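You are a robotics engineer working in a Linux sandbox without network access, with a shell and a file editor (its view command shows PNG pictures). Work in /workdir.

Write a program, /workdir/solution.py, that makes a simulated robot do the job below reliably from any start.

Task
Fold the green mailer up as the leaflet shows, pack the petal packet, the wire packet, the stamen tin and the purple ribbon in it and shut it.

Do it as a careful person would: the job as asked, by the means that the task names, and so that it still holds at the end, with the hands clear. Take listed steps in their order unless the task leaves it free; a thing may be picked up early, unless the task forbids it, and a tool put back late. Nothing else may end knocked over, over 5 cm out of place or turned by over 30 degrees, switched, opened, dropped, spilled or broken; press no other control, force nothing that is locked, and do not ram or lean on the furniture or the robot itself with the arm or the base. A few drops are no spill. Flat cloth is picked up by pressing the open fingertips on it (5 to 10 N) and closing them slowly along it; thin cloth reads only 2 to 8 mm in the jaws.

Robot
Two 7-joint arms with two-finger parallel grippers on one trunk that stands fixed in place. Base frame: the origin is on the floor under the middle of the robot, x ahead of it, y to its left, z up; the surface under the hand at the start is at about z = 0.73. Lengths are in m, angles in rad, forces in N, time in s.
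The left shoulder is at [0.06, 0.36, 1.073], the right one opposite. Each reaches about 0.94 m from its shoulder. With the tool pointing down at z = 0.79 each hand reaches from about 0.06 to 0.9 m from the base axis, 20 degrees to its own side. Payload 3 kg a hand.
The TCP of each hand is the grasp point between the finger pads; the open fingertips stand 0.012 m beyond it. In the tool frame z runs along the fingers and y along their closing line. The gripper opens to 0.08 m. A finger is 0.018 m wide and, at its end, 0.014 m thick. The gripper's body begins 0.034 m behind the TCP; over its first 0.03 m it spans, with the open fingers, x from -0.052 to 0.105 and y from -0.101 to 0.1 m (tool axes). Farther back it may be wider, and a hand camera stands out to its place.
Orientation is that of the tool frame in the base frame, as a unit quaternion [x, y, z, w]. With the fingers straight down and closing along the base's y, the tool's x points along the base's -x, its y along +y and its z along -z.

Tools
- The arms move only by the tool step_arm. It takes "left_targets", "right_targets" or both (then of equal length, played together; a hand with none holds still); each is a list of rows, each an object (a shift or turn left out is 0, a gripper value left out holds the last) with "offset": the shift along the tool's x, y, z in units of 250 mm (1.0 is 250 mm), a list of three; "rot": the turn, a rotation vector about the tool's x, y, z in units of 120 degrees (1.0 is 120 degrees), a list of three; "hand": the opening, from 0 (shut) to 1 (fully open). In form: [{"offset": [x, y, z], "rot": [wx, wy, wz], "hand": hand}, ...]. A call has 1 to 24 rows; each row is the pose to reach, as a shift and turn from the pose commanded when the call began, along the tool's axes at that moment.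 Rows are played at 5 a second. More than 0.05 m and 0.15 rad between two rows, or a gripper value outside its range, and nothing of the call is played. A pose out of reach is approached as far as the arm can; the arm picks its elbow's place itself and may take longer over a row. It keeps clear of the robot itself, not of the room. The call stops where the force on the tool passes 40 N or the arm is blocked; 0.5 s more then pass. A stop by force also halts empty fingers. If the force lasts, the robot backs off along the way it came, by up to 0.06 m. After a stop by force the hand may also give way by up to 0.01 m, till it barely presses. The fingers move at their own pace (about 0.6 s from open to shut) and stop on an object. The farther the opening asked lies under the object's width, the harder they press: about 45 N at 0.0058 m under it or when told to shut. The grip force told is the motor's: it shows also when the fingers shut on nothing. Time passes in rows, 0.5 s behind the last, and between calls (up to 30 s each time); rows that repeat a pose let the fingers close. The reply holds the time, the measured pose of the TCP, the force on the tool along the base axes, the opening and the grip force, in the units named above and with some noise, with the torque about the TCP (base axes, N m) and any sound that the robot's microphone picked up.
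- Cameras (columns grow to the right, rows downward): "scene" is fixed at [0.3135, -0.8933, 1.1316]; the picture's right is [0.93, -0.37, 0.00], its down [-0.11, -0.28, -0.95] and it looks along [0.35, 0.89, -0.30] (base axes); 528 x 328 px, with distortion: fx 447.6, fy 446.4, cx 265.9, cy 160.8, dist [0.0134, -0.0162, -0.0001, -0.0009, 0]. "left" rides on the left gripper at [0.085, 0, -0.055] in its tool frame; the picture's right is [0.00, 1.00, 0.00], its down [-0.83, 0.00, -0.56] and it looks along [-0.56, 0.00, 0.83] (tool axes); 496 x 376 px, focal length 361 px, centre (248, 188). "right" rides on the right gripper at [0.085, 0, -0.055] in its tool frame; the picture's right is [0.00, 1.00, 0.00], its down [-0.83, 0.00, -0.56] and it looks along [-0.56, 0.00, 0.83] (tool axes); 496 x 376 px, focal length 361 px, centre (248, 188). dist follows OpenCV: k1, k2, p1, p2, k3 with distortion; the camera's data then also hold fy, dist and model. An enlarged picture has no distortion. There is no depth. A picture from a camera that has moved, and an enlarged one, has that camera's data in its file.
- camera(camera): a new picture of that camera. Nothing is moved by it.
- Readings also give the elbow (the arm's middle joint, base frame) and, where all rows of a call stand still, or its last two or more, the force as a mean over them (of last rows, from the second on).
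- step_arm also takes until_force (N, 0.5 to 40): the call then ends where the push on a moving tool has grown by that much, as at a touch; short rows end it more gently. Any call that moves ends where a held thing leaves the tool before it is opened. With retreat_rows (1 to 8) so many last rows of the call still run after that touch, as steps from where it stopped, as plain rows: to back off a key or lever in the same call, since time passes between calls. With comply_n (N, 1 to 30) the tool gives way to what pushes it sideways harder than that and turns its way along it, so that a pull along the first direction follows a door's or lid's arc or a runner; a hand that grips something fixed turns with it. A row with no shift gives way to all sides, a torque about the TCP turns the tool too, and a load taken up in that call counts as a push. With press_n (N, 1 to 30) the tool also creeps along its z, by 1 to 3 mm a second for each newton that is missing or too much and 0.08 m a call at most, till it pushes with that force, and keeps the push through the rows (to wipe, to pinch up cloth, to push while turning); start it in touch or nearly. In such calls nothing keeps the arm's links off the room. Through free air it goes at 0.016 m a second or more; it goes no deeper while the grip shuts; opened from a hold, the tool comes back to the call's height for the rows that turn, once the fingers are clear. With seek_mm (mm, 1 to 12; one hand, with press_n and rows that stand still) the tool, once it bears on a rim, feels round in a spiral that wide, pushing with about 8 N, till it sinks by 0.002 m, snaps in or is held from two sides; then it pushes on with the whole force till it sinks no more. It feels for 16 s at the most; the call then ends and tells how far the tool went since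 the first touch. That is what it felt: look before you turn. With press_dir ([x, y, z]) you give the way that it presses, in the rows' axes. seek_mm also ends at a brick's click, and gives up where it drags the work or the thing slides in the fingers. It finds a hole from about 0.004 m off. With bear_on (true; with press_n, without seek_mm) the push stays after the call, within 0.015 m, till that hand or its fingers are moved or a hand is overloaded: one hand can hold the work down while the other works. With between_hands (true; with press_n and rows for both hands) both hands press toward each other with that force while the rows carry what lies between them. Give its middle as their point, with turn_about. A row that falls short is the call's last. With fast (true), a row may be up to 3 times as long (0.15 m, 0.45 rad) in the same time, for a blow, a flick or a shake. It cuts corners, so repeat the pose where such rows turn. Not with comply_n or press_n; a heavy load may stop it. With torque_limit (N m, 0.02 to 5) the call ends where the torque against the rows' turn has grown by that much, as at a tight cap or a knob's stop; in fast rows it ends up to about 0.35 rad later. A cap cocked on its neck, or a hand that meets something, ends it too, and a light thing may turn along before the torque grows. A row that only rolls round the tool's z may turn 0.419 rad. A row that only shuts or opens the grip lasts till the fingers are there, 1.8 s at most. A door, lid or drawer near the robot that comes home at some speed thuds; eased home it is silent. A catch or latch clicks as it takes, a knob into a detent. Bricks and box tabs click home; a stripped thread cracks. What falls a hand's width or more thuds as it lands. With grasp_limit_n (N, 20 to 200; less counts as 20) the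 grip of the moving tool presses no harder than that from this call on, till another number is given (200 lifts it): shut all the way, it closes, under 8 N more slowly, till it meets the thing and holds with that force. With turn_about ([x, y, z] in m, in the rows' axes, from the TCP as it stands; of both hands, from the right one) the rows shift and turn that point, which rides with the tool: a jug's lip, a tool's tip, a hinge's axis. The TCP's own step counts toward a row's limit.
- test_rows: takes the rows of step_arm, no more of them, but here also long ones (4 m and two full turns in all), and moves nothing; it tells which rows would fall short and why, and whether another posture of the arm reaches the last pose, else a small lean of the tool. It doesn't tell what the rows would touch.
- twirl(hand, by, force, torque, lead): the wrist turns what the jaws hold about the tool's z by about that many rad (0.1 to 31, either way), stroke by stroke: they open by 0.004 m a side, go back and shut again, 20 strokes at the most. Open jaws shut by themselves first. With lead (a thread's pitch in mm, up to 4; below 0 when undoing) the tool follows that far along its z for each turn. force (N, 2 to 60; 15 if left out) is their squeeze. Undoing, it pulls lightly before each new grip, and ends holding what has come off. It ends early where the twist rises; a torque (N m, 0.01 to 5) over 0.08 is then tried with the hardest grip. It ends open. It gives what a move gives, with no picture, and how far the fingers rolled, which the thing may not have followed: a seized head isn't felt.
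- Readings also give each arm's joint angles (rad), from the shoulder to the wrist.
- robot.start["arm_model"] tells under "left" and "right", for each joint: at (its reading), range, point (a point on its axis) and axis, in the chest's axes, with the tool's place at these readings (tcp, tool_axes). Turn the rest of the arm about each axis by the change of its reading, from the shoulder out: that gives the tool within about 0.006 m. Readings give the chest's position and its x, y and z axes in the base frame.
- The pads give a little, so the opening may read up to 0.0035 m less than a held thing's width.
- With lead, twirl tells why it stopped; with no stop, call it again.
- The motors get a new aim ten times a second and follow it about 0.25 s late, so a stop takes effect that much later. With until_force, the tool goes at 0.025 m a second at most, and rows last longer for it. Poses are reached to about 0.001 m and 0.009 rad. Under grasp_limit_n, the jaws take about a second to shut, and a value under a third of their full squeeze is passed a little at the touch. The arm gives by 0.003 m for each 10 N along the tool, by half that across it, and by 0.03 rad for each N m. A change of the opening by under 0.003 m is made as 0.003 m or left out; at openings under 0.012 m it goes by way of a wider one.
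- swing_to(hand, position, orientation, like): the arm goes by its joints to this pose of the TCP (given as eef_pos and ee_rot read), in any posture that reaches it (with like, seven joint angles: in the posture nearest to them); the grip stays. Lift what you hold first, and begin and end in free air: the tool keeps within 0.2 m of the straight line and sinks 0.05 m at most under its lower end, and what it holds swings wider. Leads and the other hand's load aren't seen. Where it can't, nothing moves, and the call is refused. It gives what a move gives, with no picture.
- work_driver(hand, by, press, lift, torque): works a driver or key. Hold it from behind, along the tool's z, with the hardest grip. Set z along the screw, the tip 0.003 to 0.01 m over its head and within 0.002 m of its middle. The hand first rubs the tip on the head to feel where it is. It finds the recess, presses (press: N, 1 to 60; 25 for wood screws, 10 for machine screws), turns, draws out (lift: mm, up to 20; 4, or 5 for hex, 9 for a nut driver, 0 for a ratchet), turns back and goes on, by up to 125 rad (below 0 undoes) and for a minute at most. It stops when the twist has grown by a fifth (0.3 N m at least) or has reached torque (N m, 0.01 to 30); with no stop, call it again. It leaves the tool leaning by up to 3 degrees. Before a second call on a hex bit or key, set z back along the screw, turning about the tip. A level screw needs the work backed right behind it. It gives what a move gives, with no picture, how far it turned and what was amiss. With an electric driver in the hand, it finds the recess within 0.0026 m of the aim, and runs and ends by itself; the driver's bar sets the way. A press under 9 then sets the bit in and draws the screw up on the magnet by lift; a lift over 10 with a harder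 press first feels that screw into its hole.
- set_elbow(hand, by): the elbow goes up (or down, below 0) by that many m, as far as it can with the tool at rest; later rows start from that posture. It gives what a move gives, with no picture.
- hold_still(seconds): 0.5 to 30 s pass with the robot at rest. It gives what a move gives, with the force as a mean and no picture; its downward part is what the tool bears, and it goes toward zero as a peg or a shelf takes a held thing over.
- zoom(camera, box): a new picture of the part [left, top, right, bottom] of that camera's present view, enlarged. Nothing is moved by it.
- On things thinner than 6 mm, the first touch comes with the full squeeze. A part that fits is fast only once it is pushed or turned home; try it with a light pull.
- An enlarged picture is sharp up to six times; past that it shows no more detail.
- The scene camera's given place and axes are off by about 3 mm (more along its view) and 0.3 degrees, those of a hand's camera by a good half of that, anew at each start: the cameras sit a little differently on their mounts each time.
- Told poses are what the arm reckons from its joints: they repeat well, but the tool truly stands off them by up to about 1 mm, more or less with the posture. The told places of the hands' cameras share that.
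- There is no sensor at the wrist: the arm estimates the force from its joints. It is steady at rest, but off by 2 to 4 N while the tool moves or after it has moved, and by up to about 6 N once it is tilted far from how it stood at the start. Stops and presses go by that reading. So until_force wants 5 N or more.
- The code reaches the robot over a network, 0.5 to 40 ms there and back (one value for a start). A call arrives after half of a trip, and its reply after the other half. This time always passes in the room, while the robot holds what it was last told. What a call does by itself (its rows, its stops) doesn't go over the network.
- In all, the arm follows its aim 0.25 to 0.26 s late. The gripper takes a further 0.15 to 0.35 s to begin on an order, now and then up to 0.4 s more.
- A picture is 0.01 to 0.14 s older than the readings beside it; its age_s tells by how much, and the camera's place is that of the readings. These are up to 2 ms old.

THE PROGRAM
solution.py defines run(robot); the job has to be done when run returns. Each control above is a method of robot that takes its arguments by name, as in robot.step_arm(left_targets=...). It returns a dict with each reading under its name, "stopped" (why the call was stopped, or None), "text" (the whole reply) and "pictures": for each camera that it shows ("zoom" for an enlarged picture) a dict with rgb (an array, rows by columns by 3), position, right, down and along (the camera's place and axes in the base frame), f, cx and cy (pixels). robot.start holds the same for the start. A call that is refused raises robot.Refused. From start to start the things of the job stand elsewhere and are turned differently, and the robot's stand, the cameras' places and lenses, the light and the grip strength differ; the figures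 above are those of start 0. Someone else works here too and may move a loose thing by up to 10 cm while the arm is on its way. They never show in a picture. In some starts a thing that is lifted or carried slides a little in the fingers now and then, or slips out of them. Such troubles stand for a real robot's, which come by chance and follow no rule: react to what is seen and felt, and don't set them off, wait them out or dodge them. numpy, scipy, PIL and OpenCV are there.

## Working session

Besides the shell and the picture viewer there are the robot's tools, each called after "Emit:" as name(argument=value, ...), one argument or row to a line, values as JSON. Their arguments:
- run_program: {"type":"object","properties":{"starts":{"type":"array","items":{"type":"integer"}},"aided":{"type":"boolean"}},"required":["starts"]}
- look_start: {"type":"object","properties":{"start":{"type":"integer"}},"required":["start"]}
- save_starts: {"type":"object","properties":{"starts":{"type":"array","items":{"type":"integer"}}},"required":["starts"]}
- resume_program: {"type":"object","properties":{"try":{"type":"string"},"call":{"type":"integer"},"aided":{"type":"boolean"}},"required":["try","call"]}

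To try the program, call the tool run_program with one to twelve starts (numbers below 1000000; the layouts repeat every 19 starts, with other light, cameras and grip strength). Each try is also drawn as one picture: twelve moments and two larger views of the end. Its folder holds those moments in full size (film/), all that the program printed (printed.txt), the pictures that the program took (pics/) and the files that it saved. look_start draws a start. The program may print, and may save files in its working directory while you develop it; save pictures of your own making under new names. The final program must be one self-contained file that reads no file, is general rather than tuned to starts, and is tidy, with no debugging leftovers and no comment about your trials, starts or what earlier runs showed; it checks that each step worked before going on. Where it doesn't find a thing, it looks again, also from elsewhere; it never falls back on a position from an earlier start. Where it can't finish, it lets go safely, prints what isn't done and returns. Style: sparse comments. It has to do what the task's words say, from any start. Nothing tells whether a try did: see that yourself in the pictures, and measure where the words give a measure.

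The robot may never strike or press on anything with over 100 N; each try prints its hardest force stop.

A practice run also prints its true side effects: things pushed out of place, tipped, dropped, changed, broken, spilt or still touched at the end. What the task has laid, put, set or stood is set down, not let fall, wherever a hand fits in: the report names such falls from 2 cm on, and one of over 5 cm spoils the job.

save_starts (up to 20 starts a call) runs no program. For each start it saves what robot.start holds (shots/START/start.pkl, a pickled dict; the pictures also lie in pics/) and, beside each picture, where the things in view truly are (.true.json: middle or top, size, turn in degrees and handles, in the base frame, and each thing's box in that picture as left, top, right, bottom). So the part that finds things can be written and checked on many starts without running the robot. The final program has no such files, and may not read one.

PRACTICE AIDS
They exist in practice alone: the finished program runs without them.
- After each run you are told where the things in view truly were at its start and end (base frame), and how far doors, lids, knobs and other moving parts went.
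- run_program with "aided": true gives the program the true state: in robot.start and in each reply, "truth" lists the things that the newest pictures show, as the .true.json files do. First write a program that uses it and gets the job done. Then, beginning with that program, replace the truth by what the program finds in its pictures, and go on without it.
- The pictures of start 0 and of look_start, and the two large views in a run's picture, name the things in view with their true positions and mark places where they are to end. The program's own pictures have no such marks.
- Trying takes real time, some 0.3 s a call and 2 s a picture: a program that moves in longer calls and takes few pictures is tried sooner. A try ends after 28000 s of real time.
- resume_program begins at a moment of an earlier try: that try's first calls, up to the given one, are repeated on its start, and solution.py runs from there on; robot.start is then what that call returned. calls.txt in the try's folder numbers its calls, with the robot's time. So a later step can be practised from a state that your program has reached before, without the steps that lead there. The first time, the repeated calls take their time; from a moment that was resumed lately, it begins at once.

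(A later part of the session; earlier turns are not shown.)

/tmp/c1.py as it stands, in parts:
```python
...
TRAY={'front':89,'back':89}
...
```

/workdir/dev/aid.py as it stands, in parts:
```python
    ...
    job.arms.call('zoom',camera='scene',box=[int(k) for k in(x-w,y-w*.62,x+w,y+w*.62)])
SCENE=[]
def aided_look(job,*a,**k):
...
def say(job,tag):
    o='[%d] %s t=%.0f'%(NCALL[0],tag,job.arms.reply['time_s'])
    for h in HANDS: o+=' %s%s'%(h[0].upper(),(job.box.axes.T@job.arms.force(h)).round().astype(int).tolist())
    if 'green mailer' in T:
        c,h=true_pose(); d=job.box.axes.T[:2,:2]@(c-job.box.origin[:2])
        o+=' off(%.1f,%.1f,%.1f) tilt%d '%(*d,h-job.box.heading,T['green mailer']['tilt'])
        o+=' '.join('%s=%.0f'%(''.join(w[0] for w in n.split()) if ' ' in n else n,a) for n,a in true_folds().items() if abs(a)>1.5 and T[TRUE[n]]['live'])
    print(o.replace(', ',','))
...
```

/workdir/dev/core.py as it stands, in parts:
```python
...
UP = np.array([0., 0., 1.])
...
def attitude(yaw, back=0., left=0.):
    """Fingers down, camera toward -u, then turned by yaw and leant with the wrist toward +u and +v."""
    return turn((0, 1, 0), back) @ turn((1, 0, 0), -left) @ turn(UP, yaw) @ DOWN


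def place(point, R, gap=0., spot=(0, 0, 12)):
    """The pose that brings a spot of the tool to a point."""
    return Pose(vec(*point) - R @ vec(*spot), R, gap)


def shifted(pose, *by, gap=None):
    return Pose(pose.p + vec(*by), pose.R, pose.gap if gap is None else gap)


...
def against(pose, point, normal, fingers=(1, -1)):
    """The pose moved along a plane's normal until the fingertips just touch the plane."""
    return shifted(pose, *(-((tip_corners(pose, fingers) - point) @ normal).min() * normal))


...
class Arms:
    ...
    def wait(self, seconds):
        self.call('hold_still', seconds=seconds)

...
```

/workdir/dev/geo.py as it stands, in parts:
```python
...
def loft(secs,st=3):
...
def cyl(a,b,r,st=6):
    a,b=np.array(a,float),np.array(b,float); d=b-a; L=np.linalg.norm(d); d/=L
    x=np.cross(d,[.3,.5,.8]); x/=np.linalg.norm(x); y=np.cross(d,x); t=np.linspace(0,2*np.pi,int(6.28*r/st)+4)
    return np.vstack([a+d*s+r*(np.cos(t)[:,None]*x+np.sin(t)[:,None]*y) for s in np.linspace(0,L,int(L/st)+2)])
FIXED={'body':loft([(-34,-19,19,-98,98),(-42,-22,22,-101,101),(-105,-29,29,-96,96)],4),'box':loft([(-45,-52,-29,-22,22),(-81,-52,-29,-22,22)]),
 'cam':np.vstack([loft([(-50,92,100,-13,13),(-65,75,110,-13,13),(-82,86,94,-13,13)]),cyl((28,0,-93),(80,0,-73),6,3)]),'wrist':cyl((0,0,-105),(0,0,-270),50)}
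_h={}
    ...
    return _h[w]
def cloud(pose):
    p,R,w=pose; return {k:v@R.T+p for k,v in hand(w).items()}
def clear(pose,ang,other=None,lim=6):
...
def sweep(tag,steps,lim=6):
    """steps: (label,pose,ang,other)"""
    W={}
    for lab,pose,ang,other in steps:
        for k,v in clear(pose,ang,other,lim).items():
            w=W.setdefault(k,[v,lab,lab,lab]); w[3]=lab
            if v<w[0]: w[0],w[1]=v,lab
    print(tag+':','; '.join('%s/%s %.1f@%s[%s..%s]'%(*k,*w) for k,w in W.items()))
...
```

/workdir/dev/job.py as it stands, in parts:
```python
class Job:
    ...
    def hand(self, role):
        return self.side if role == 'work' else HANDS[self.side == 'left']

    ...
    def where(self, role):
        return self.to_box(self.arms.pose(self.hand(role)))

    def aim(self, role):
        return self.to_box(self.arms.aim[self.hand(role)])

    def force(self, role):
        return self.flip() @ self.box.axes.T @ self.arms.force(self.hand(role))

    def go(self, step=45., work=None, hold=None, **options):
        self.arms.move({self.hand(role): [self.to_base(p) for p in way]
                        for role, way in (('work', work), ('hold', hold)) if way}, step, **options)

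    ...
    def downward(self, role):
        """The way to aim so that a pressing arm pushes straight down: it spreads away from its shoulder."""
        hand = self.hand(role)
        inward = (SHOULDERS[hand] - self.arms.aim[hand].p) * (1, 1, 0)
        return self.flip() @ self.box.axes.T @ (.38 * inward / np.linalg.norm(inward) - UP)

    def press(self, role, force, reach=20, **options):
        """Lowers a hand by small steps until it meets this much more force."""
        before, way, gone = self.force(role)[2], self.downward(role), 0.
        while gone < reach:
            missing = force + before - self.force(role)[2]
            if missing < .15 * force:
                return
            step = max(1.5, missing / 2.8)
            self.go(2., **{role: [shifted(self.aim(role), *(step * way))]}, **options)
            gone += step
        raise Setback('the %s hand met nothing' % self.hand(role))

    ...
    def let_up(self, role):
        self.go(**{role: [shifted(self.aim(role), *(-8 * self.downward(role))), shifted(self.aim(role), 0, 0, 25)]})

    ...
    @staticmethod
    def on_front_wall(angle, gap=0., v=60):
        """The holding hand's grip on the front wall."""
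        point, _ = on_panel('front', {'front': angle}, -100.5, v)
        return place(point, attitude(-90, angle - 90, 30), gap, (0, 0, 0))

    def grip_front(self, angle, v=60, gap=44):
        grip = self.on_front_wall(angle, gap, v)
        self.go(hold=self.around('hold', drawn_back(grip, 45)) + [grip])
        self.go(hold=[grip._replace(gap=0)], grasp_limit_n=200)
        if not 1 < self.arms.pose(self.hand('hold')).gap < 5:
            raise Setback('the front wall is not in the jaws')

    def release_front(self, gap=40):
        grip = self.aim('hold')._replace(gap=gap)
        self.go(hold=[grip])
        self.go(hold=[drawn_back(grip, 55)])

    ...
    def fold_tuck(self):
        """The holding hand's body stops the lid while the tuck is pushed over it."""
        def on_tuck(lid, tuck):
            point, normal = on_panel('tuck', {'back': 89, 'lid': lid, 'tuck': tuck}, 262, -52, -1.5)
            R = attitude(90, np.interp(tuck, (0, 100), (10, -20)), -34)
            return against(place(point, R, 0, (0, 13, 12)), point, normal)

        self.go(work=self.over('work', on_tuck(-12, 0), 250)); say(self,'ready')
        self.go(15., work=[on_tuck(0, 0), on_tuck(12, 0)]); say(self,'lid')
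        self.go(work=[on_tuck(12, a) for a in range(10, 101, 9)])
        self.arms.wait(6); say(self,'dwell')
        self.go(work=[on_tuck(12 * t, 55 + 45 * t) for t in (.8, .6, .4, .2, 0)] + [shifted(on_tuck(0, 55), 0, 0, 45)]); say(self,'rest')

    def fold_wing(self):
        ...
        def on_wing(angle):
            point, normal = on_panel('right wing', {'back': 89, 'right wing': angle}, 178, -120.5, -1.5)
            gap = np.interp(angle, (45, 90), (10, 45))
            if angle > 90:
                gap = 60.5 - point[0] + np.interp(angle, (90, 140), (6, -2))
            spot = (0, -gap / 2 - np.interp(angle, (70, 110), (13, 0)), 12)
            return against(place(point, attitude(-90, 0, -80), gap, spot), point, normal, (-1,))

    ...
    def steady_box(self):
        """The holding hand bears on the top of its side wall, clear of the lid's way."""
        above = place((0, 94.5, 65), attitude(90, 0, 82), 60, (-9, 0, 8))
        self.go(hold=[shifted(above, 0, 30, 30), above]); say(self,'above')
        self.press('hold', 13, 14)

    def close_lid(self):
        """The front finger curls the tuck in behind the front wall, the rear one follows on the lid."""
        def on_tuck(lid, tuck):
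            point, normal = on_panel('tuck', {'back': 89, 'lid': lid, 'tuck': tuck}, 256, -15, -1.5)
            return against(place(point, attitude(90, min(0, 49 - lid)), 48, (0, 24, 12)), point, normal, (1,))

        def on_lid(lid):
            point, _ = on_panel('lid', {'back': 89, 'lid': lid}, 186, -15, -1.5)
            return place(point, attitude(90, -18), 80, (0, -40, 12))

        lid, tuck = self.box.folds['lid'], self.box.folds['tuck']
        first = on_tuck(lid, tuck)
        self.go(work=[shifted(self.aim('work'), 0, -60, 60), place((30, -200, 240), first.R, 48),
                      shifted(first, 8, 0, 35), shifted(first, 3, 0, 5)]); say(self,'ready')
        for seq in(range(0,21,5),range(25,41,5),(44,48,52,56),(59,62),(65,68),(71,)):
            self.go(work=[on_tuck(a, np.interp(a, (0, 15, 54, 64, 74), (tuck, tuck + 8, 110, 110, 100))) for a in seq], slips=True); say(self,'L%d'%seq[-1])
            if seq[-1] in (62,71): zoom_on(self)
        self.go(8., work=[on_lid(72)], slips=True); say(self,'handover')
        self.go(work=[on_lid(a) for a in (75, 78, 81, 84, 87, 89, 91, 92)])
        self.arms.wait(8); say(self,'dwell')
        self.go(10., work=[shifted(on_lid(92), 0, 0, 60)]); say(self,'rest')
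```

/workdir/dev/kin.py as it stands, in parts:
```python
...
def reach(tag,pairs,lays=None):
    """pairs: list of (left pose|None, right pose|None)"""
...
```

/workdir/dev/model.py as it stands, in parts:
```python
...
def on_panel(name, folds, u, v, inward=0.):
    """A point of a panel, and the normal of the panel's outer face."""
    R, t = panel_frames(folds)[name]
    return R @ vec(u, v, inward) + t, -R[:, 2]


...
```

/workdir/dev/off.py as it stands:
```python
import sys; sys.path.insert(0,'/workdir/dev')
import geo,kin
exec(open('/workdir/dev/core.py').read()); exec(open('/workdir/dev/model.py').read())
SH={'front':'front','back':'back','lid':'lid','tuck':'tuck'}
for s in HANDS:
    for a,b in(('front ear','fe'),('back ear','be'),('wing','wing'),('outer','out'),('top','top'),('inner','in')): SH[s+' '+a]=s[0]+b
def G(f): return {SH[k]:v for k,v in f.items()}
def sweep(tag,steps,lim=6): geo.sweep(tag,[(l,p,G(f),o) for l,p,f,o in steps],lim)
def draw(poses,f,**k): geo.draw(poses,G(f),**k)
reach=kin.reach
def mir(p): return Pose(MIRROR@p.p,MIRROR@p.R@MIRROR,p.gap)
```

View /tmp/s.png

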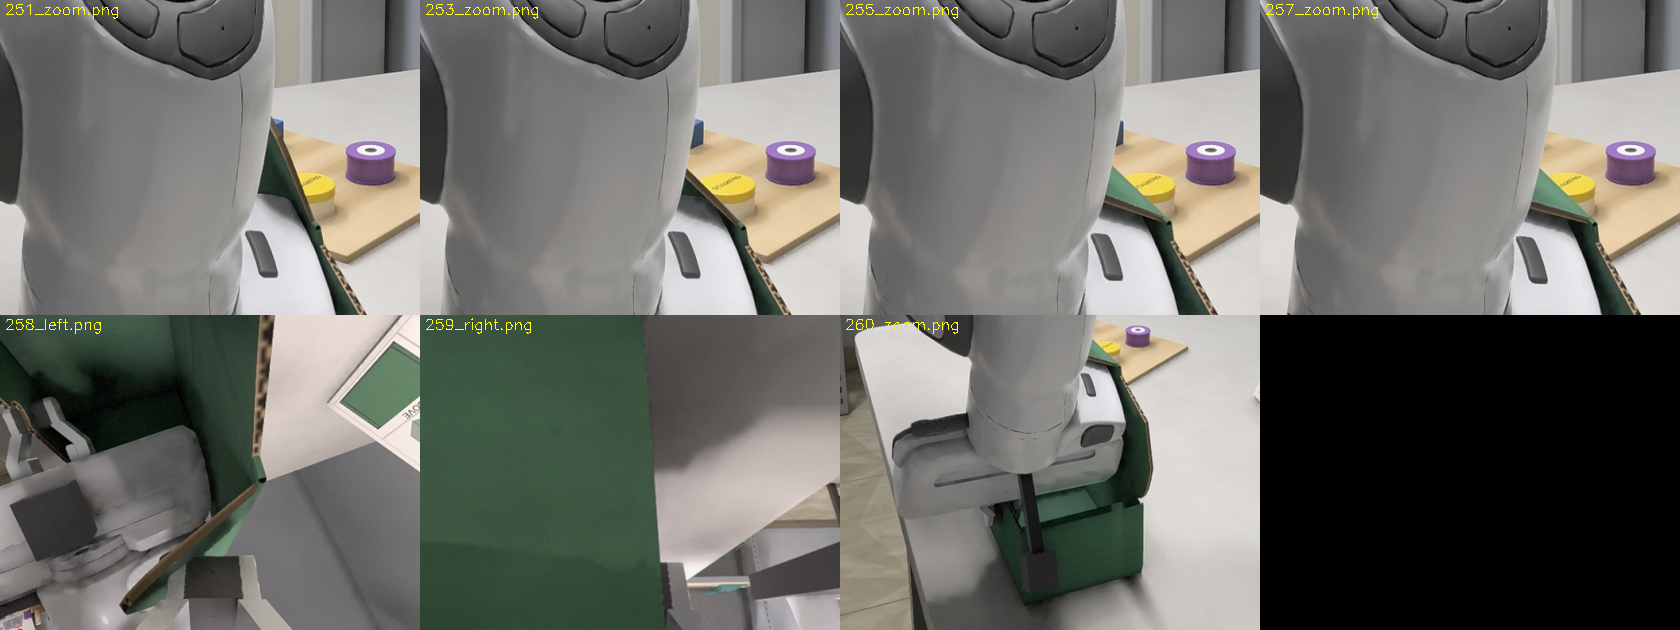

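```bash
cd /workdir; python3 - <<'E'
s=open('dev/geo.py').read()
s=s.replace("'wrist':cyl((0,0,-105),(0,0,-270),50)}","'wrist':cyl((0,0,-105),(0,0,-270),50),'bulge':loft([(-107,-24,24,-92,-40),(-160,-24,24,-88,-40)],4)}")
s=s.replace('''def cloud(pose):
    p,R,w=pose; return {k:v@R.T+p for k,v in hand(w).items()}''','''MIRRORED=[False]
def cloud(pose):
    p,R,w=pose; return {k:(v*(1,-1,1) if MIRRORED[0] else v)@R.T+p for k,v in hand(w).items()}''')
open('dev/geo.py','w').write(s)
s=open('dev/job.py').read()
s=s.replace('''256, -15, -1.5)
            return against(place(point, attitude(90, min(0, 49 - lid)), 48, (0, 24, 12)), point, normal, (1,))''','''256, -22, -1.5)
            return against(place(point, attitude(90, min(0, 49 - lid), -18), 48, (0, 24, 12)), point, normal, (1,))''')
s=s.replace('''            point, _ = on_panel('lid', {'back': 89, 'lid': lid}, 186, -15, -1.5)
            return place(point, attitude(90, -18), 80, (0, -40, 12))''','''            point, normal = on_panel('lid', {'back': 89, 'lid': lid}, 186, -22, -1.5)
            return against(place(point, attitude(90, -18, -18), 80, (0, -40, 12)), point, normal, (-1,))''')
s=s.replace("(tuck, tuck + 8, 110, 110, 100)","(tuck, tuck + 8, 113, 113, 101)")
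s=s.replace("self.go(work=[on_tuck(12, a) for a in range(10, 101, 9)])","self.go(work=[on_tuck(12, a) for a in range(10, 47, 9)]); say(self,'T46')\n        self.go(work=[on_tuck(12, a) for a in range(55, 96, 8)])")
s=s.replace("55 + 45 * t) for t","55 + 40 * t) for t")
open('dev/job.py','w').write(s)
E
cat > /tmp/c2.py <<'E'
exec(open('/tmp/c1.py').read().split('for v,lean')[0])
S=place((0,94.5,61),attitude(90,0,82),60,(-9,0,8))
def on_tuck(lid, tuck):
    point, normal = on_panel('tuck', {'back': 89, 'lid': lid, 'tuck': tuck}, 256, -22, -1.5)
    return against(place(point, attitude(90, min(0, 49 - lid),-18), 48, (0, 24, 12)), point, normal, (1,))
def on_lid(lid):
    point, normal = on_panel('lid', {'back': 89, 'lid': lid}, 186, -22, -1.5)
    return against(place(point, attitude(90, -18, -18), 80, (0, -40, 12)), point, normal, (-1,))
W={'left wing':92,'right wing':92}
for L in (0,48,54,64,68,71):
    T=np.interp(L,(0,15,54,64,74),(57,65,113,113,101))
    sweep('close',[(L,on_tuck(L,T),dict(TRAY,lid=L,tuck=T,**W),S)],8)
sweep('lid',[(L,on_lid(L),dict(TRAY,lid=L,tuck=95,**W),S) for L in range(72,93,3)],8)
reach('close',[(mir(p),mir(S)) for p in(on_tuck(0,57),on_tuck(71,100),on_lid(90))],lays)
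E
python3 /tmp/c2.py
cat > dev/x4.py <<'E'
def prep(j):
    j.side='left'; j.go(work=[place((-72,-250,130),attitude(45),80)],hold=[place((-72,200,150),attitude(-90),80)])
    j.side='right'; j.grip_front(89,26,24)
def handover(j):
    j.side='left'; j.steady_box(); say(j,'steady'); j.side='right'; j.release_front(24); j.side='left'
def off(j):
    j.let_up('hold'); j.go(hold=[shifted(j.aim('hold'),0,60,40)]); j.arms.wait(10)
E
sed -i "s/for n,a in true_folds().items() if abs(a)>1.5 and T\[TRUE\[n\]\]\['live'\])/for n,a in true_folds().items() if T[TRUE[n]]['live'] and abs(a-SEEN.get(n,0))>=1.5 and not SEEN.update({n:a}))/; s/^SCENE=\[\]/SCENE=[]; SEEN={}/" dev/aid.py
dev/b "prep,J.fold_tuck,J.fold_wing,handover,J.fold_wing,relook,J.close_lid,off" dev/x4.py
```

```text
close: tip+/tuck 0.0@0[0..0]
close: tip+/tuck 0.0@48[48..48]; tip-/lid -1.4@48[48..48]
close: body/lid 7.3@54[54..54]; body/tuck 7.9@54[54..54]; tip+/tuck -0.0@54[54..54]; tip-/lid -1.0@54[54..54]
close: body/lid 7.3@64[64..64]; body/tuck 7.9@64[64..64]; tip+/tuck -0.0@64[64..64]; tip-/lid -1.0@64[64..64]
close: tip+/front 5.2@68[68..68]; tip+/tuck 0.0@68[68..68]; tip-/lid -1.5@68[68..68]
close: tip+/front 0.6@71[71..71]; tip+/tuck -0.0@71[71..71]; tip-/lid -1.5@71[71..71]
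lid: tip-/lid 0.0@72[72..90]
close reach: a: low29 |b: low29 |c: low29 |d: low29
```

Emit:
resume_program(
  try="049_start0",
  call=195,
  aided=true,
)

```text
start 0: the program ran to its end; ended at 343 s after 10 calls; force stops 1, the hardest at 46 N; side effects: parcel front is still touched; parcel flap is still touched; picture: runs/054_start0/film.png
truly, at the start (base frame, m): green mailer middle [0.522, -0.161, 0.731], turned -87.0 degrees; petal packet middle [0.67, 0.237, 0.745], turned 120.0 degrees; green mailer inside top [0.526, -0.161, 0.733], turned -87.0 degrees; wire packet middle [0.743, 0.28, 0.744], turned 120.0 degrees; stamen tin middle [0.741, 0.117, 0.745], turned 30.0 degrees; purple ribbon middle [0.814, 0.16, 0.745], turned -150.0 degrees; green mailer right back ear middle [0.613, -0.273, 0.731], turned to 0.0 degrees (shut 90.0, open 0.0); green mailer right lid wing middle [0.698, -0.257, 0.731], turned to 0.0 degrees (shut 90.0, open 0.0); green mailer back wall middle [0.608, -0.156, 0.731], turned to -0.0 degrees (shut 90.0, open 0.0); green mailer right outer wall middle [0.529, -0.286, 0.731], turned to -0.0 degrees (shut 90.0, open 0.0); green mailer lid middle [0.691, -0.151, 0.731], turned to -0.0 degrees (shut 90.0, open 0.0); green mailer right wall top middle [0.531, -0.318, 0.731], turned to 0.0 degrees (shut 90.0, open 0.0); green mailer right inner wall middle [0.533, -0.35, 0.731], turned to 0.0 degrees (shut 90.0, open 0.0); green mailer tuck flap middle [0.771, -0.146, 0.731], turned to -0.0 degrees (shut 90.0, open 0.0); green mailer right front ear middle [0.445, -0.283, 0.731], turned to -0.0 degrees (shut 90.0, open 0.0); green mailer left lid wing middle [0.686, -0.045, 0.731], turned to 0.0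 degrees (shut 90.0, open 0.0)
truly, at the end (base frame, m): green mailer middle [0.53, -0.236, 0.732], turned -91.0 degrees; petal packet middle [0.67, 0.237, 0.745], turned 120.0 degrees; green mailer inside top [0.534, -0.236, 0.734], turned -91.0 degrees; wire packet middle [0.743, 0.28, 0.744], turned 120.0 degrees; stamen tin middle [0.741, 0.117, 0.745], turned 30.0 degrees; purple ribbon middle [0.814, 0.16, 0.745], turned -150.0 degrees; green mailer front wall middle [0.474, -0.236, 0.76], turned to 91.1 degrees (shut 90.0, open 0.0); green mailer tuck flap middle [0.544, -0.236, 0.908], turned to 60.5 degrees (shut 90.0, open 0.0); green mailer left inner wall middle [0.53, -0.147, 0.762], turned to 96.1 degrees (shut 90.0, open 0.0); green mailer left wall top middle [0.53, -0.144, 0.791], turned to 83.2 degrees (shut 90.0, open 0.0); green mailer left outer wall middle [0.53, -0.14, 0.761], turned to 89.6 degrees (shut 90.0, open 0.0); green mailer right lid wing middle [0.575, -0.343, 0.846], turned to 0.6 degrees (shut 90.0, open 0.0); green mailer lid middle [0.576, -0.237, 0.845], turned to 7.0 degrees (shut 90.0, open 0.0); green mailer left back ear middle [0.562, -0.144, 0.76], turned to 89.5 degrees (shut 90.0, open 0.0); green mailer back wall middle [0.586, -0.237, 0.762], turned to 90.9 degrees (shut 90.0, open 0.0); green mailer right front ear middle [0.497, -0.329, 0.759], turned to 89.5 degrees (shut 90.0, open 0.0)
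truly, parts that move: green mailer right back ear turns from 90 (shut) to 0 (open) degrees: 0 at the start, 0 to 89.5 on the way, 89.5 at the end; green mailer right lid wing turns from 90 (shut) to 0 (open) degrees: 0 at the start, 0 to 0.6 on the way, 0.6 at the end; green mailer back wall turns from 90 (shut) to 0 (open) degrees: -0 at the start, -0 to 91.3 on the way, 90.9 at the end; green mailer right outer wall turns from 90 (shut) to 0 (open) degrees: -0 at the start, -0 to 89.6 on the way, 89.6 at the end; green mailer lid turns from 90 (shut) to 0 (open) degrees: -0 at the start, -0 to 11 on the way, 7 at the end; green mailer right wall top turns from 90 (shut) to 0 (open) degrees: 0 at the start, 0 to 81.4 on the way, 81.4 at the end; green mailer right inner wall turns from 90 (shut) to 0 (open) degrees: 0 at the start, 0 to 98 on the way, 97.8 at the end; green mailer tuck flap turns from 90 (shut) to 0 (open) degrees: -0 at the start, -0 to 60.5 on the way, 60.5 at the end
[1] look t=326 L[0,-1,-2] R[1,1,1] off(0.0,0.0,0.0) tilt0 front=89 back=89 lo=90 lt=83 li=96 rfe=90 rbe=90 ro=90 rt=81 ri=98
[5] == prep t=335 L[1,0,-1] R[0,0,0] off(-1.3,-0.2,0.3) tilt0 lbe=90
[6] ready t=338 L[2,2,-1] R[0,-1,0] off(-0.4,0.4,0.3) tilt0 
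[7] lid t=340 L[2,1,0] R[2,-1,0] off(-1.3,0.6,0.1) tilt1 back=91 lid=8
[8] T46 t=341 L[-1,1,0] R[6,0,9] off(-1.9,-0.1,-0.4) tilt1 lid=11
    > 9 stops so far: 1, the hardest at 46 N
    > 9 stopped in row 6 (right hand): the force on the tool passed its limit at 46 N (the readings are from after the stop); the commanded pose is now the me
[9] SETBACK a hand was stopped: stopped in row 6 (right hand): the force on the tool passed its limit at 46 N (the reading t=343 L[-1,-2,-1] R[6,0,12] off(-4.5,-0.8,-0.6) tilt1 front=91 lid=7
```

```bash
cd /workdir; dev/last 2 2 700 .7
```

```text
(no output)
```

View /tmp/s.png

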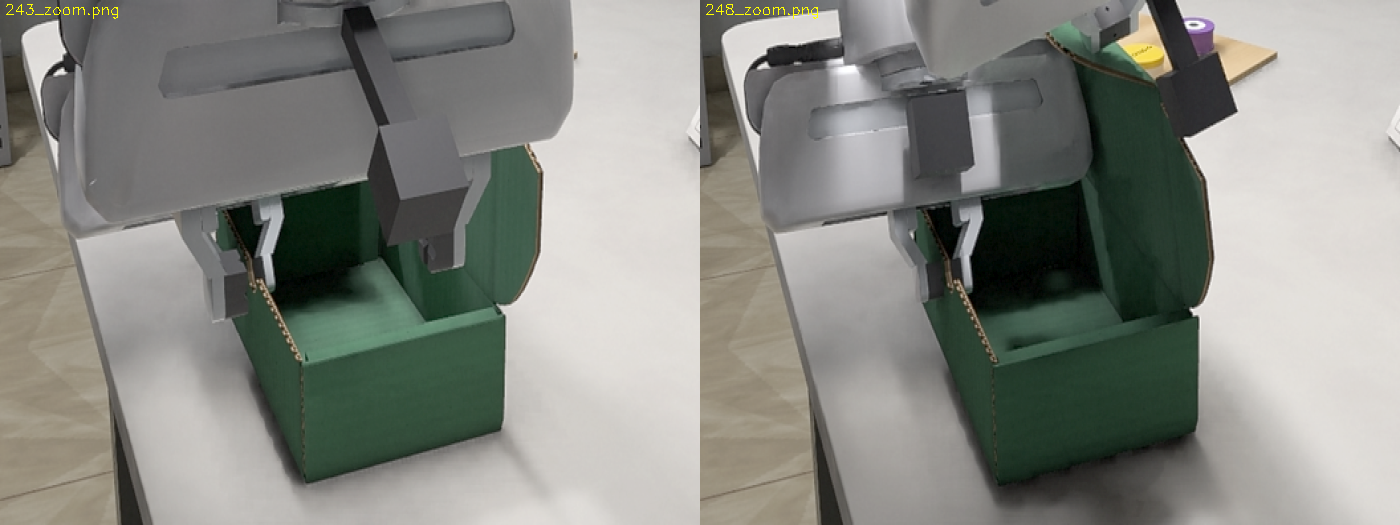

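```bash
cd /workdir; python3 - <<'E'
s=open('dev/job.py').read()
s=s.replace('''    def on_front_wall(angle, gap=0., v=60):
        """The holding hand's grip on the front wall."""
        point, _ = on_panel('front', {'front': angle}, -100.5, v)
        return place(point, attitude(-90, angle - 90, 30), gap, (0, 0, 0))

    def grip_front(self, angle, v=60, gap=44):
        grip = self.on_front_wall(angle, gap, v)
''','''    def on_front_wall(angle, gap=0., v=60, lean=30):
        """The holding hand's grip on the front wall."""
        point, _ = on_panel('front', {'front': angle}, -85.5 - lean / 2, v)
        return place(point, attitude(-90, angle - 90, lean), gap, (0, 0, 0))

    def grip_front(self, angle, gap=44, **where):
        grip = self.on_front_wall(angle, gap, **where)
''')
s=s.replace("self.go(15., work=[on_tuck(0, 0), on_tuck(12, 0)])","self.go(15., work=[on_tuck(0, 0), on_tuck(13, 0)])")
s=s.replace('''self.go(work=[on_tuck(12, a) for a in range(10, 47, 9)]); say(self,'T46')
        self.go(work=[on_tuck(12, a) for a in range(55, 96, 8)])''','''for seq in((10,20),(30,40),(50,60),(70,80),(88,95)):
            self.go(work=[on_tuck(13, a) for a in seq]); say(self,'T%d'%seq[-1])''')
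s=s.replace("on_tuck(12 * t, 55","on_tuck(13 * t, 55").replace("262, -52, -1.5","262, -45, -1.5").replace("(10, -20)), -34)","(10, -20)), -28)")
open('dev/job.py','w').write(s)
s=open('dev/geo.py').read()
s=s.replace("return {k:(v*(1,-1,1) if MIRRORED[0] else v)@R.T+p","return {k:(v*(1,-1,1) if MIRRORED[0] or R[0,1]>.5 and p[1]>0 else v)@R.T+p")
open('dev/geo.py','w').write(s)
E
cat > dev/x4.py <<'E'
def prep(j):
    j.side='right'; j.go(work=[place((-72,-250,130),attitude(45),80)],hold=[place((-72,200,150),attitude(-90),80)])
    j.side='left'; j.grip_front(89,24,v=36,lean=41)
def handover(j):
    j.side='right'; j.steady_box(); say(j,'steady'); j.side='left'; j.release_front(24); j.side='right'
def off(j):
    j.let_up('hold'); j.go(hold=[shifted(j.aim('hold'),0,60,40)]); j.arms.wait(10)
E
dev/b "prep,J.fold_tuck,J.fold_wing,handover,J.fold_wing,relook,J.close_lid,off" dev/x4.py
```

```text
(no output)
```

Emit:
resume_program(
  try="049_start0",
  call=195,
  aided=true,
)

```text
start 0: the program ran to its end; ended at 420 s after 51 calls; force stops 1, the hardest at 42 N; side effects: parcel lid is still touched; parcel flap is still touched; parcel left dust is still touched; parcel left roll is still touched; picture: runs/055_start0/film.png
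truly, at the start (base frame, m): green mailer middle [0.522, -0.161, 0.731], turned -87.0 degrees; petal packet middle [0.67, 0.237, 0.745], turned 120.0 degrees; green mailer inside top [0.526, -0.161, 0.733], turned -87.0 degrees; wire packet middle [0.743, 0.28, 0.744], turned 120.0 degrees; stamen tin middle [0.741, 0.117, 0.745], turned 30.0 degrees; purple ribbon middle [0.814, 0.16, 0.745], turned -150.0 degrees; green mailer right back ear middle [0.613, -0.273, 0.731], turned to 0.0 degrees (shut 90.0, open 0.0); green mailer right lid wing middle [0.698, -0.257, 0.731], turned to 0.0 degrees (shut 90.0, open 0.0); green mailer back wall middle [0.608, -0.156, 0.731], turned to -0.0 degrees (shut 90.0, open 0.0); green mailer right outer wall middle [0.529, -0.286, 0.731], turned to -0.0 degrees (shut 90.0, open 0.0); green mailer lid middle [0.691, -0.151, 0.731], turned to -0.0 degrees (shut 90.0, open 0.0); green mailer right wall top middle [0.531, -0.318, 0.731], turned to 0.0 degrees (shut 90.0, open 0.0); green mailer right inner wall middle [0.533, -0.35, 0.731], turned to 0.0 degrees (shut 90.0, open 0.0); green mailer tuck flap middle [0.771, -0.146, 0.731], turned to -0.0 degrees (shut 90.0, open 0.0); green mailer right front ear middle [0.445, -0.283, 0.731], turned to -0.0 degrees (shut 90.0, open 0.0); green mailer left lid wing middle [0.686, -0.045, 0.731], turned to 0.0 degrees (shut 90.0, open 0.0)
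truly, at the end (base frame, m): green mailer middle [0.508, -0.213, 0.731], turned -107.0 degrees; green mailer inside top [0.512, -0.214, 0.733], turned -107.0 degrees; wire packet middle [0.743, 0.28, 0.744], turned 120.0 degrees; stamen tin middle [0.741, 0.117, 0.745], turned 30.0 degrees; purple ribbon middle [0.814, 0.16, 0.745], turned -150.0 degrees; green mailer left wall top middle [0.535, -0.124, 0.789], turned to 95.3 degrees (shut 90.0, open 0.0); green mailer tuck flap middle [0.479, -0.204, 0.836], turned to 117.2 degrees (shut 90.0, open 0.0); green mailer left lid wing middle [0.539, -0.155, 0.821], turned to 163.7 degrees (shut 90.0, open 0.0); green mailer left inner wall middle [0.534, -0.127, 0.76], turned to 85.1 degrees (shut 90.0, open 0.0); green mailer left outer wall middle [0.536, -0.121, 0.761], turned to 89.4 degrees (shut 90.0, open 0.0); green mailer lid middle [0.525, -0.218, 0.825], turned to 52.3 degrees (shut 90.0, open 0.0); green mailer left front ear middle [0.504, -0.115, 0.759], turned to 89.5 degrees (shut 90.0, open 0.0); green mailer right wall top middle [0.481, -0.302, 0.789], turned to 95.0 degrees (shut 90.0, open 0.0); green mailer right lid wing middle [0.492, -0.318, 0.824], turned to 7.8 degrees (shut 90.0, open 0.0); green mailer front wall middle [0.453, -0.196, 0.76], turned to 89.5 degrees (shut 90.0, open 0.0); green mailer right inner wall middle [0.482, -0.298, 0.76], turned to 84.3 degrees (shut 90.0, open 0.0)
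truly, parts that move: green mailer right back ear turns from 90 (shut) to 0 (open) degrees: 0 at the start, 0 to 89.5 on the way, 89.5 at the end; green mailer right lid wing turns from 90 (shut) to 0 (open) degrees: 0 at the start, 0 to 42.7 on the way, 7.8 at the end; green mailer back wall turns from 90 (shut) to 0 (open) degrees: -0 at the start, -0 to 91.3 on the way, 90 at the end; green mailer right outer wall turns from 90 (shut) to 0 (open) degrees: -0 at the start, -0 to 89.6 on the way, 89.6 at the end; green mailer lid turns from 90 (shut) to 0 (open) degrees: -0 at the start, -1.3 to 54.7 on the way, 52.3 at the end; green mailer right wall top turns from 90 (shut) to 0 (open) degrees: 0 at the start, 0 to 95.3 on the way, 95 at the end; green mailer right inner wall turns from 90 (shut) to 0 (open) degrees: 0 at the start, 0 to 98 on the way, 84.3 at the end; green mailer tuck flap turns from 90 (shut) to 0 (open) degrees: -0 at the start, -0 to 117.2 on the way, 117.2 at the end
1,0] off(-0.7,0.4,0.1) tilt0 
[14] rest t=350 L[2,-1,-1] R[2,0,-1] off(-0.4,-0.0,-0.3) tilt0 lid=2 tuck=53
[15] == fold_tuck t=350 L[2,-1,-1] R[2,0,-1] off(-0.5,0.1,-0.2) tilt0 
[17] ready t=358 L[1,2,-2] R[2,0,1] off(-0.6,0.3,-0.2) tilt0 
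[18] wing t=360 L[3,4,-2] R[-1,-3,0] off(-2.0,-1.2,-0.3) tilt2 front=91 lid=7
[19] wing t=361 L[2,4,-2] R[-1,-2,1] off(-2.1,-1.0,-0.8) tilt3 lid=5
[20] wing t=362 L[1,3,-2] R[0,-3,2] off(-0.7,-1.3,-1.0) tilt1 lid=0
[21] wing t=364 L[0,3,-2] R[0,-2,2] off(-0.4,-0.9,-0.8) tilt0 
[22] dwell t=373 L[0,3,-2] R[0,-2,2] off(-0.5,-0.7,-0.6) tilt1 
[23] rest t=375 L[1,1,-1] R[0,0,1] off(-0.8,-0.2,-0.2) tilt0 lid=-1
[24] == fold_wing t=375 L[1,1,-1] R[0,0,1] off(-0.8,-0.2,-0.2) tilt0 
[25] above t=376 L[1,1,-2] R[1,0,1] off(-0.8,0.6,-0.2) tilt0 
[28] steady t=379 L[2,2,11] R[2,-1,0] off(-0.4,-0.1,-0.3) tilt0 front=89
[31] == handover t=382 L[2,2,10] R[1,0,-1] off(-0.4,-0.1,-0.3) tilt0 
[33] ready t=389 L[1,1,11] R[2,1,-1] off(-0.4,-0.2,-0.3) tilt0 
[34] wing t=390 L[1,2,11] R[1,-1,-1] off(-6.3,-2.6,-3.4) tilt0 lid=4 rw=6
[35] wing t=392 L[0,3,12] R[2,-7,2] off(-18.0,1.7,-9.1) tilt1 lid=8
[36] wing t=393 L[-1,14,15] R[1,-23,10] off(-13.4,8.2,-6.8) tilt3 lid=17 lt=85 li=94 rw=14
[37] wing t=395 L[2,10,12] R[0,-8,2] off(-12.9,20.9,-8.5) tilt2 lid=4 lt=87 li=92 rw=40
[38] dwell t=403 L[2,9,11] R[0,-6,1] off(-12.9,20.4,-8.5) tilt2 rw=43
[39] rest t=405 L[1,4,8] R[0,0,-1] off(-22.6,23.5,-14.6) tilt0 rw=22
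[40] == fold_wing t=405 L[1,4,8] R[0,0,-1] off(-22.6,23.5,-14.6) tilt0 lfe=90 lw=117
[41] == relook t=405 L[1,4,8] R[0,0,-1] off(-22.6,23.5,-14.6) tilt0 
[42] look t=405 L[0,5,8] R[0,1,-1] off(0.0,0.0,0.0) tilt0 
[44] ready t=413 L[0,2,7] R[1,-1,-1] off(0.1,-1.2,-0.1) tilt0 lw=113
[45] L20 t=415 L[0,3,7] R[2,1,2] off(0.1,-1.2,-0.1) tilt0 lid=15 tuck=74 lw=122
[46] L40 t=417 L[0,2,6] R[2,-1,14] off(-0.1,-1.4,-0.1) tilt0 lid=36 tuck=95 lw=141 lt=95 li=86 rw=20 rt=92
[47] L56 t=418 L[1,2,4] R[3,0,30] off(-0.1,-1.3,-0.1) tilt0 lid=49 tuck=111 lw=160 rw=9 rt=95
[48] L62 t=419 L[1,2,5] R[4,-2,31] off(-0.1,-1.3,-0.1) tilt0 lid=55 lw=172 rw=6
    > 50 stops so far: 1, the hardest at 42 N
    > 50 stopped in row 2 (right hand): the force on the tool passed its limit at 42 N (the readings are from after the stop); the commanded pose is now the me
[50] SETBACK a hand was stopped: stopped in row 2 (right hand): the force on the tool passed its limit at 42 N (the reading t=420 L[-3,3,2] R[6,1,9] off(-2.8,-2.0,-2.3) tilt0 lid=52 tuck=117 rw=8 ri=84
```

```bash
cd /workdir; python3 - <<'E'
s=open('dev/job.py').read()
s=s.replace('''attitude(90, 0, 82), 60, (-9, 0, 8))
        self.go(hold=[shifted(above, 0, 30, 30), above]); say(self,'above')
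        self.press('hold', 13, 14)''','''attitude(90, 0, 82), 78, (-9, 0, 8))
        self.go(hold=[shifted(above, 0, 30, 30), above]); say(self,'above %s'%self.arms.reply[self.hand('hold')+'_wrist_torque'])
        self.press('hold', 10, 14); say(self,'above %s'%self.arms.reply[self.hand('hold')+'_wrist_torque'])
        self.press('hold', 14, 14); say(self,'above %s %s'%(self.arms.reply[self.hand('hold')+'_wrist_torque'],(self.where('hold').p-above.p).round(1)))''')
s=s.replace("178, -120.5, -1.5)","178, -122, -1.5)")
open('dev/job.py','w').write(s)
E
head -14 runs/055_start0/printed.txt | cut -c1-150; grep -n "37[456]\.. s" runs/055_start0/calls.txt
dev/b "handover,J.fold_wing,relook,J.close_lid,off" dev/x4.py
```

```text
[1] look t=326 L[0,-1,-2] R[1,1,1] off(0.0,0.0,0.0) tilt0 front=89 back=89 lo=90 lt=83 li=96 rfe=90 rbe=90 ro=90 rt=81 ri=98
[5] == prep t=333 L[-2,0,1] R[2,0,0] off(-0.4,0.2,-0.2) tilt0 
[6] ready t=336 L[1,-1,-1] R[1,0,-1] off(-0.4,0.2,-0.3) tilt0 
[7] lid t=338 L[2,0,0] R[1,0,-1] off(-1.7,0.1,-0.1) tilt1 back=91 lid=8
[8] T20 t=339 L[5,0,0] R[-1,-1,-1] off(-2.0,0.5,0.1) tilt2 lid=10 tuck=7
[9] T40 t=340 L[6,1,7] R[-1,-1,0] off(-1.9,0.6,0.3) tilt2 lid=12 tuck=22
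[10] T60 t=340 L[3,1,6] R[-1,0,0] off(-1.1,0.4,0.3) tilt0 tuck=47
[11] T80 t=341 L[1,1,6] R[-1,-3,0] off(-0.8,0.1,0.0) tilt0 lid=14 tuck=73
[12] T95 t=342 L[2,0,7] R[0,-1,0] off(-0.8,0.3,0.1) tilt0 tuck=90
[13] dwell t=349 L[2,0,6] R[0,-1,0] off(-0.7,0.4,0.1) tilt0 
[14] rest t=350 L[2,-1,-1] R[2,0,-1] off(-0.4,-0.0,-0.3) tilt0 lid=2 tuck=53
[15] == fold_tuck t=350 L[2,-1,-1] R[2,0,-1] off(-0.5,0.1,-0.2) tilt0 
[17] ready t=358 L[1,2,-2] R[2,0,1] off(-0.6,0.3,-0.2) tilt0 
[18] wing t=360 L[3,4,-2] R[-1,-3,0] off(-2.0,-1.2,-0.3) tilt2 front=91 lid=7
218:218 374.8 s step_arm
219:219 374.8 s zoom
220:220 375.9 s step_arm
```

Emit:
resume_program(
  try="055_start0",
  call=219,
  aided=true,
)

```text
start 0: the program ran to its end; ended at 449 s after 41 calls; force stops 0; side effects: none; picture: runs/056_start0/film.png
truly, at the start (base frame, m): green mailer middle [0.522, -0.161, 0.731], turned -87.0 degrees; petal packet middle [0.67, 0.237, 0.745], turned 120.0 degrees; green mailer inside top [0.526, -0.161, 0.733], turned -87.0 degrees; wire packet middle [0.743, 0.28, 0.744], turned 120.0 degrees; stamen tin middle [0.741, 0.117, 0.745], turned 30.0 degrees; purple ribbon middle [0.814, 0.16, 0.745], turned -150.0 degrees; green mailer right back ear middle [0.613, -0.273, 0.731], turned to 0.0 degrees (shut 90.0, open 0.0); green mailer right lid wing middle [0.698, -0.257, 0.731], turned to 0.0 degrees (shut 90.0, open 0.0); green mailer back wall middle [0.608, -0.156, 0.731], turned to -0.0 degrees (shut 90.0, open 0.0); green mailer right outer wall middle [0.529, -0.286, 0.731], turned to -0.0 degrees (shut 90.0, open 0.0); green mailer lid middle [0.691, -0.151, 0.731], turned to -0.0 degrees (shut 90.0, open 0.0); green mailer right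 wall top middle [0.531, -0.318, 0.731], turned to 0.0 degrees (shut 90.0, open 0.0); green mailer right inner wall middle [0.533, -0.35, 0.731], turned to 0.0 degrees (shut 90.0, open 0.0); green mailer tuck flap middle [0.771, -0.146, 0.731], turned to -0.0 degrees (shut 90.0, open 0.0); green mailer right front ear middle [0.445, -0.283, 0.731], turned to -0.0 degrees (shut 90.0, open 0.0); green mailer left lid wing middle [0.686, -0.045, 0.731], turned to 0.0 degrees (shut 90.0, open 0.0)
truly, at the end (base frame, m): green mailer middle [0.533, -0.238, 0.731], turned -90.0 degrees; petal packet middle [0.67, 0.237, 0.745], turned 120.0 degrees; wire packet middle [0.743, 0.28, 0.744], turned 120.0 degrees; stamen tin middle [0.741, 0.117, 0.745], turned 30.0 degrees; purple ribbon middle [0.814, 0.16, 0.745], turned -150.0 degrees; green mailer lid middle [0.533, -0.238, 0.788], turned to 90.1 degrees (shut 90.0, open 0.0); green mailer tuck flap middle [0.479, -0.238, 0.761], turned to 89.5 degrees (shut 90.0, open 0.0); green mailer front wall middle [0.476, -0.238, 0.76], turned to 89.1 degrees (shut 90.0, open 0.0); green mailer left wall top middle [0.533, -0.146, 0.79], turned to 83.1 degrees (shut 90.0, open 0.0); green mailer right wall top middle [0.532, -0.331, 0.79], turned to 81.8 degrees (shut 90.0, open 0.0); green mailer right front ear middle [0.5, -0.331, 0.76], turned to 89.5 degrees (shut 90.0, open 0.0); green mailer right lid wing middle [0.532, -0.321, 0.767], turned to 94.7 degrees (shut 90.0, open 0.0); green mailer left outer wall middle [0.533, -0.142, 0.761], turned to 89.6 degrees (shut 90.0, open 0.0); green mailer right inner wall middle [0.532, -0.327, 0.762], turned to 97.4 degrees (shut 90.0, open 0.0); green mailer left inner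 wall middle [0.533, -0.149, 0.762], turned to 96.1 degrees (shut 90.0, open 0.0); green mailer right outer wall middle [0.532, -0.334, 0.761], turned to 89.6 degrees (shut 90.0, open 0.0)
truly, parts that move: green mailer right back ear turns from 90 (shut) to 0 (open) degrees: 0 at the start, 0 to 89.5 on the way, 89.5 at the end; green mailer right lid wing turns from 90 (shut) to 0 (open) degrees: 0 at the start, 0 to 164.4 on the way, 94.7 at the end; green mailer back wall turns from 90 (shut) to 0 (open) degrees: -0 at the start, -0 to 91.3 on the way, 91.2 at the end; green mailer right outer wall turns from 90 (shut) to 0 (open) degrees: -0 at the start, -0 to 89.6 on the way, 89.6 at the end; green mailer lid turns from 90 (shut) to 0 (open) degrees: -0 at the start, -1.8 to 90.1 on the way, 90.1 at the end; green mailer right wall top turns from 90 (shut) to 0 (open) degrees: 0 at the start, 0 to 81.8 on the way, 81.8 at the end; green mailer right inner wall turns from 90 (shut) to 0 (open) degrees: 0 at the start, 0 to 98 on the way, 97.4 at the end; green mailer tuck flap turns from 90 (shut) to 0 (open) degrees: -0 at the start, -0 to 113.9 on the way, 89.5 at the end
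[1] look t=375 L[1,1,-1] R[0,0,1] off(0.0,0.0,0.0) tilt0 front=90 back=90 tuck=52 lo=90 lt=83 rfe=90 rbe=90 ro=90 rt=82 ri=98
[2] above [-0.26,0.06,-0.12] t=376 L[1,1,-2] R[1,-1,1] off(0.1,0.7,0.0) tilt0 
[5] above [-0.22,-0.02,-0.21] t=378 L[1,2,8] R[0,-1,1] off(0.1,0.2,0.2) tilt0 
[8] above [-0.31,-0.18,-0.08] [-2.3  3.4 -3.8] t=381 L[1,3,23] R[1,-2,0] off(0.1,0.3,0.2) tilt0 
[8] steady t=381 L[1,3,23] R[1,-2,0] off(0.1,0.3,0.2) tilt0 
[11] == handover t=384 L[1,4,24] R[0,0,-1] off(0.1,0.0,0.1) tilt0 li=96
[13] ready t=391 L[1,5,24] R[1,0,-1] off(0.1,-0.1,0.1) tilt0 
[14] wing t=393 L[1,5,24] R[3,-3,0] off(-0.0,0.6,0.2) tilt1 lid=7 rw=21
[15] wing t=394 L[1,7,22] R[2,-2,0] off(-3.0,-0.2,-1.5) tilt2 lid=5 rw=86
[16] wing t=396 L[1,5,21] R[1,-2,-1] off(-2.5,-1.0,-1.3) tilt0 lid=-2 rw=137
[17] wing t=397 L[1,6,22] R[0,-2,0] off(-2.4,-1.1,-1.2) tilt0 rw=164
[18] dwell t=405 L[1,4,20] R[1,0,-2] off(-1.0,-1.8,-0.4) tilt0 rw=161
[19] rest t=407 L[1,5,20] R[0,0,-3] off(-1.2,-2.3,-0.5) tilt0 rw=95
[20] == fold_wing t=407 L[1,5,20] R[0,0,-3] off(-1.1,-2.2,-0.4) tilt0 lbe=90 lw=93
[21] == relook t=407 L[1,5,20] R[0,0,-3] off(-1.1,-2.2,-0.4) tilt0 
[22] look t=407 L[1,5,20] R[0,0,-3] off(0.0,0.0,0.0) tilt0 
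[24] ready t=415 L[0,3,20] R[1,1,0] off(0.3,-0.3,-0.0) tilt0 
[25] L20 t=417 L[1,3,19] R[2,-1,2] off(0.2,-0.4,0.1) tilt0 lid=18 tuck=66
[26] L40 t=418 L[1,3,19] R[-1,0,5] off(0.2,-0.3,0.0) tilt0 lid=40 tuck=94
[27] L56 t=419 L[0,3,20] R[-2,2,4] off(0.4,-0.5,0.2) tilt0 lid=58 tuck=114
[28] L62 t=420 L[0,1,18] R[-3,1,1] off(0.8,-0.6,0.4) tilt0 lid=64 tuck=112
[30] L68 t=421 L[0,2,19] R[-2,-1,2] off(0.7,-0.4,0.4) tilt0 lid=69 tuck=108
[31] L71 t=422 L[0,2,19] R[-1,-2,2] off(0.8,-0.4,0.5) tilt0 lid=71 tuck=106
[33] handover t=423 L[0,2,19] R[0,-1,0] off(0.8,-0.3,0.4) tilt0 tuck=102
[35] dwell t=434 L[0,2,19] R[1,-1,1] off(0.6,-0.6,0.3) tilt0 lid=90 tuck=90
[36] rest t=436 L[0,2,19] R[1,0,0] off(0.6,-0.7,0.3) tilt0 
[37] == close_lid t=436 L[0,2,19] R[1,0,0] off(0.6,-0.8,0.3) tilt0 
[41] == off t=449 L[0,0,-1] R[1,1,0] off(0.6,-0.7,0.3) tilt0
```

```bash
cd /workdir; python3 - <<'E'
s=open('dev/job.py').read()
s=s.replace("def press(self, role, force, reach=20, **options):","def press(self, role, force, reach=20, way=None, **options):")
s=s.replace("before, way, gone = self.force(role)[2], self.downward(role), 0.","before, way, gone = self.force(role)[2], self.downward(role) if way is None else way, 0.")
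a=s.index("        self.go(hold=[shifted(above, 0, 30, 30), above])"); b=s.index("    def close_lid")
s=s[:a]+"        self.go(hold=[shifted(above, 0, 30, 30), above])\n        self.press('hold', 26, 22, -UP); say(self,'steady %s'%(self.where('hold').p-above.p).round(1))\n\n"+s[b:]
open('dev/job.py','w').write(s)
import json,glob
for s in range(19):
  for f in glob.glob('shots/%d/pics/*.true.json'%s):
    for t in json.load(open(f))['things']:
      if t['name']=='leaflet' or (s==2 and t['name']=='parts board'): print(s,t)
import cv2,numpy as np
ims=[]
for s in range(19):
    i=cv2.resize(cv2.imread('shots/%d/pics/000_scene.png'%s),(396,246),interpolation=cv2.INTER_AREA); cv2.putText(i,str(s),(4,16),0,.6,(0,255,255),2); ims.append(i)
ims.append(0*ims[0])
cv2.imwrite('/tmp/s.png',np.vstack([np.hstack(ims[i:i+4]) for i in range(0,20,4)]))
E
```

```text
2 {'name': 'parts board', 'centre': [0.557, 0.21, 0.733], 'size': [0.17, 0.3, 0.006], 'yaw': -113.0, 'tilt': 0, 'foot_top_z': [0.73, 0.736], 'box': [206, 165, 301, 185]}
2 {'name': 'parts board', 'centre': [0.557, 0.21, 0.733], 'size': [0.17, 0.3, 0.006], 'yaw': -113.0, 'tilt': 0, 'foot_top_z': [0.73, 0.736], 'box': [432, 95, 496, 199]}
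2 {'name': 'parts board', 'centre': [0.557, 0.21, 0.733], 'size': [0.17, 0.3, 0.006], 'yaw': -113.0, 'tilt': 0, 'foot_top_z': [0.73, 0.736], 'box': [81, 0, 306, 193]}
5 {'name': 'leaflet', 'centre': [0.795, -0.075, 0.863], 'size': [0.42, 0.193, 0.265], 'yaw': -80.0, 'tilt': 0, 'foot_top_z': [0.73, 0.995], 'box': [110, 54, 248, 208]}
5 {'name': 'leaflet', 'centre': [0.795, -0.075, 0.863], 'size': [0.42, 0.193, 0.265], 'yaw': -80.0, 'tilt': 0, 'foot_top_z': [0.73, 0.995], 'box': [130, 132, 496, 376]}
5 {'name': 'leaflet', 'centre': [0.795, -0.075, 0.863], 'size': [0.42, 0.193, 0.265], 'yaw': -80.0, 'tilt': 0, 'foot_top_z': [0.73, 0.995], 'box': [0, 191, 91, 331]}
```

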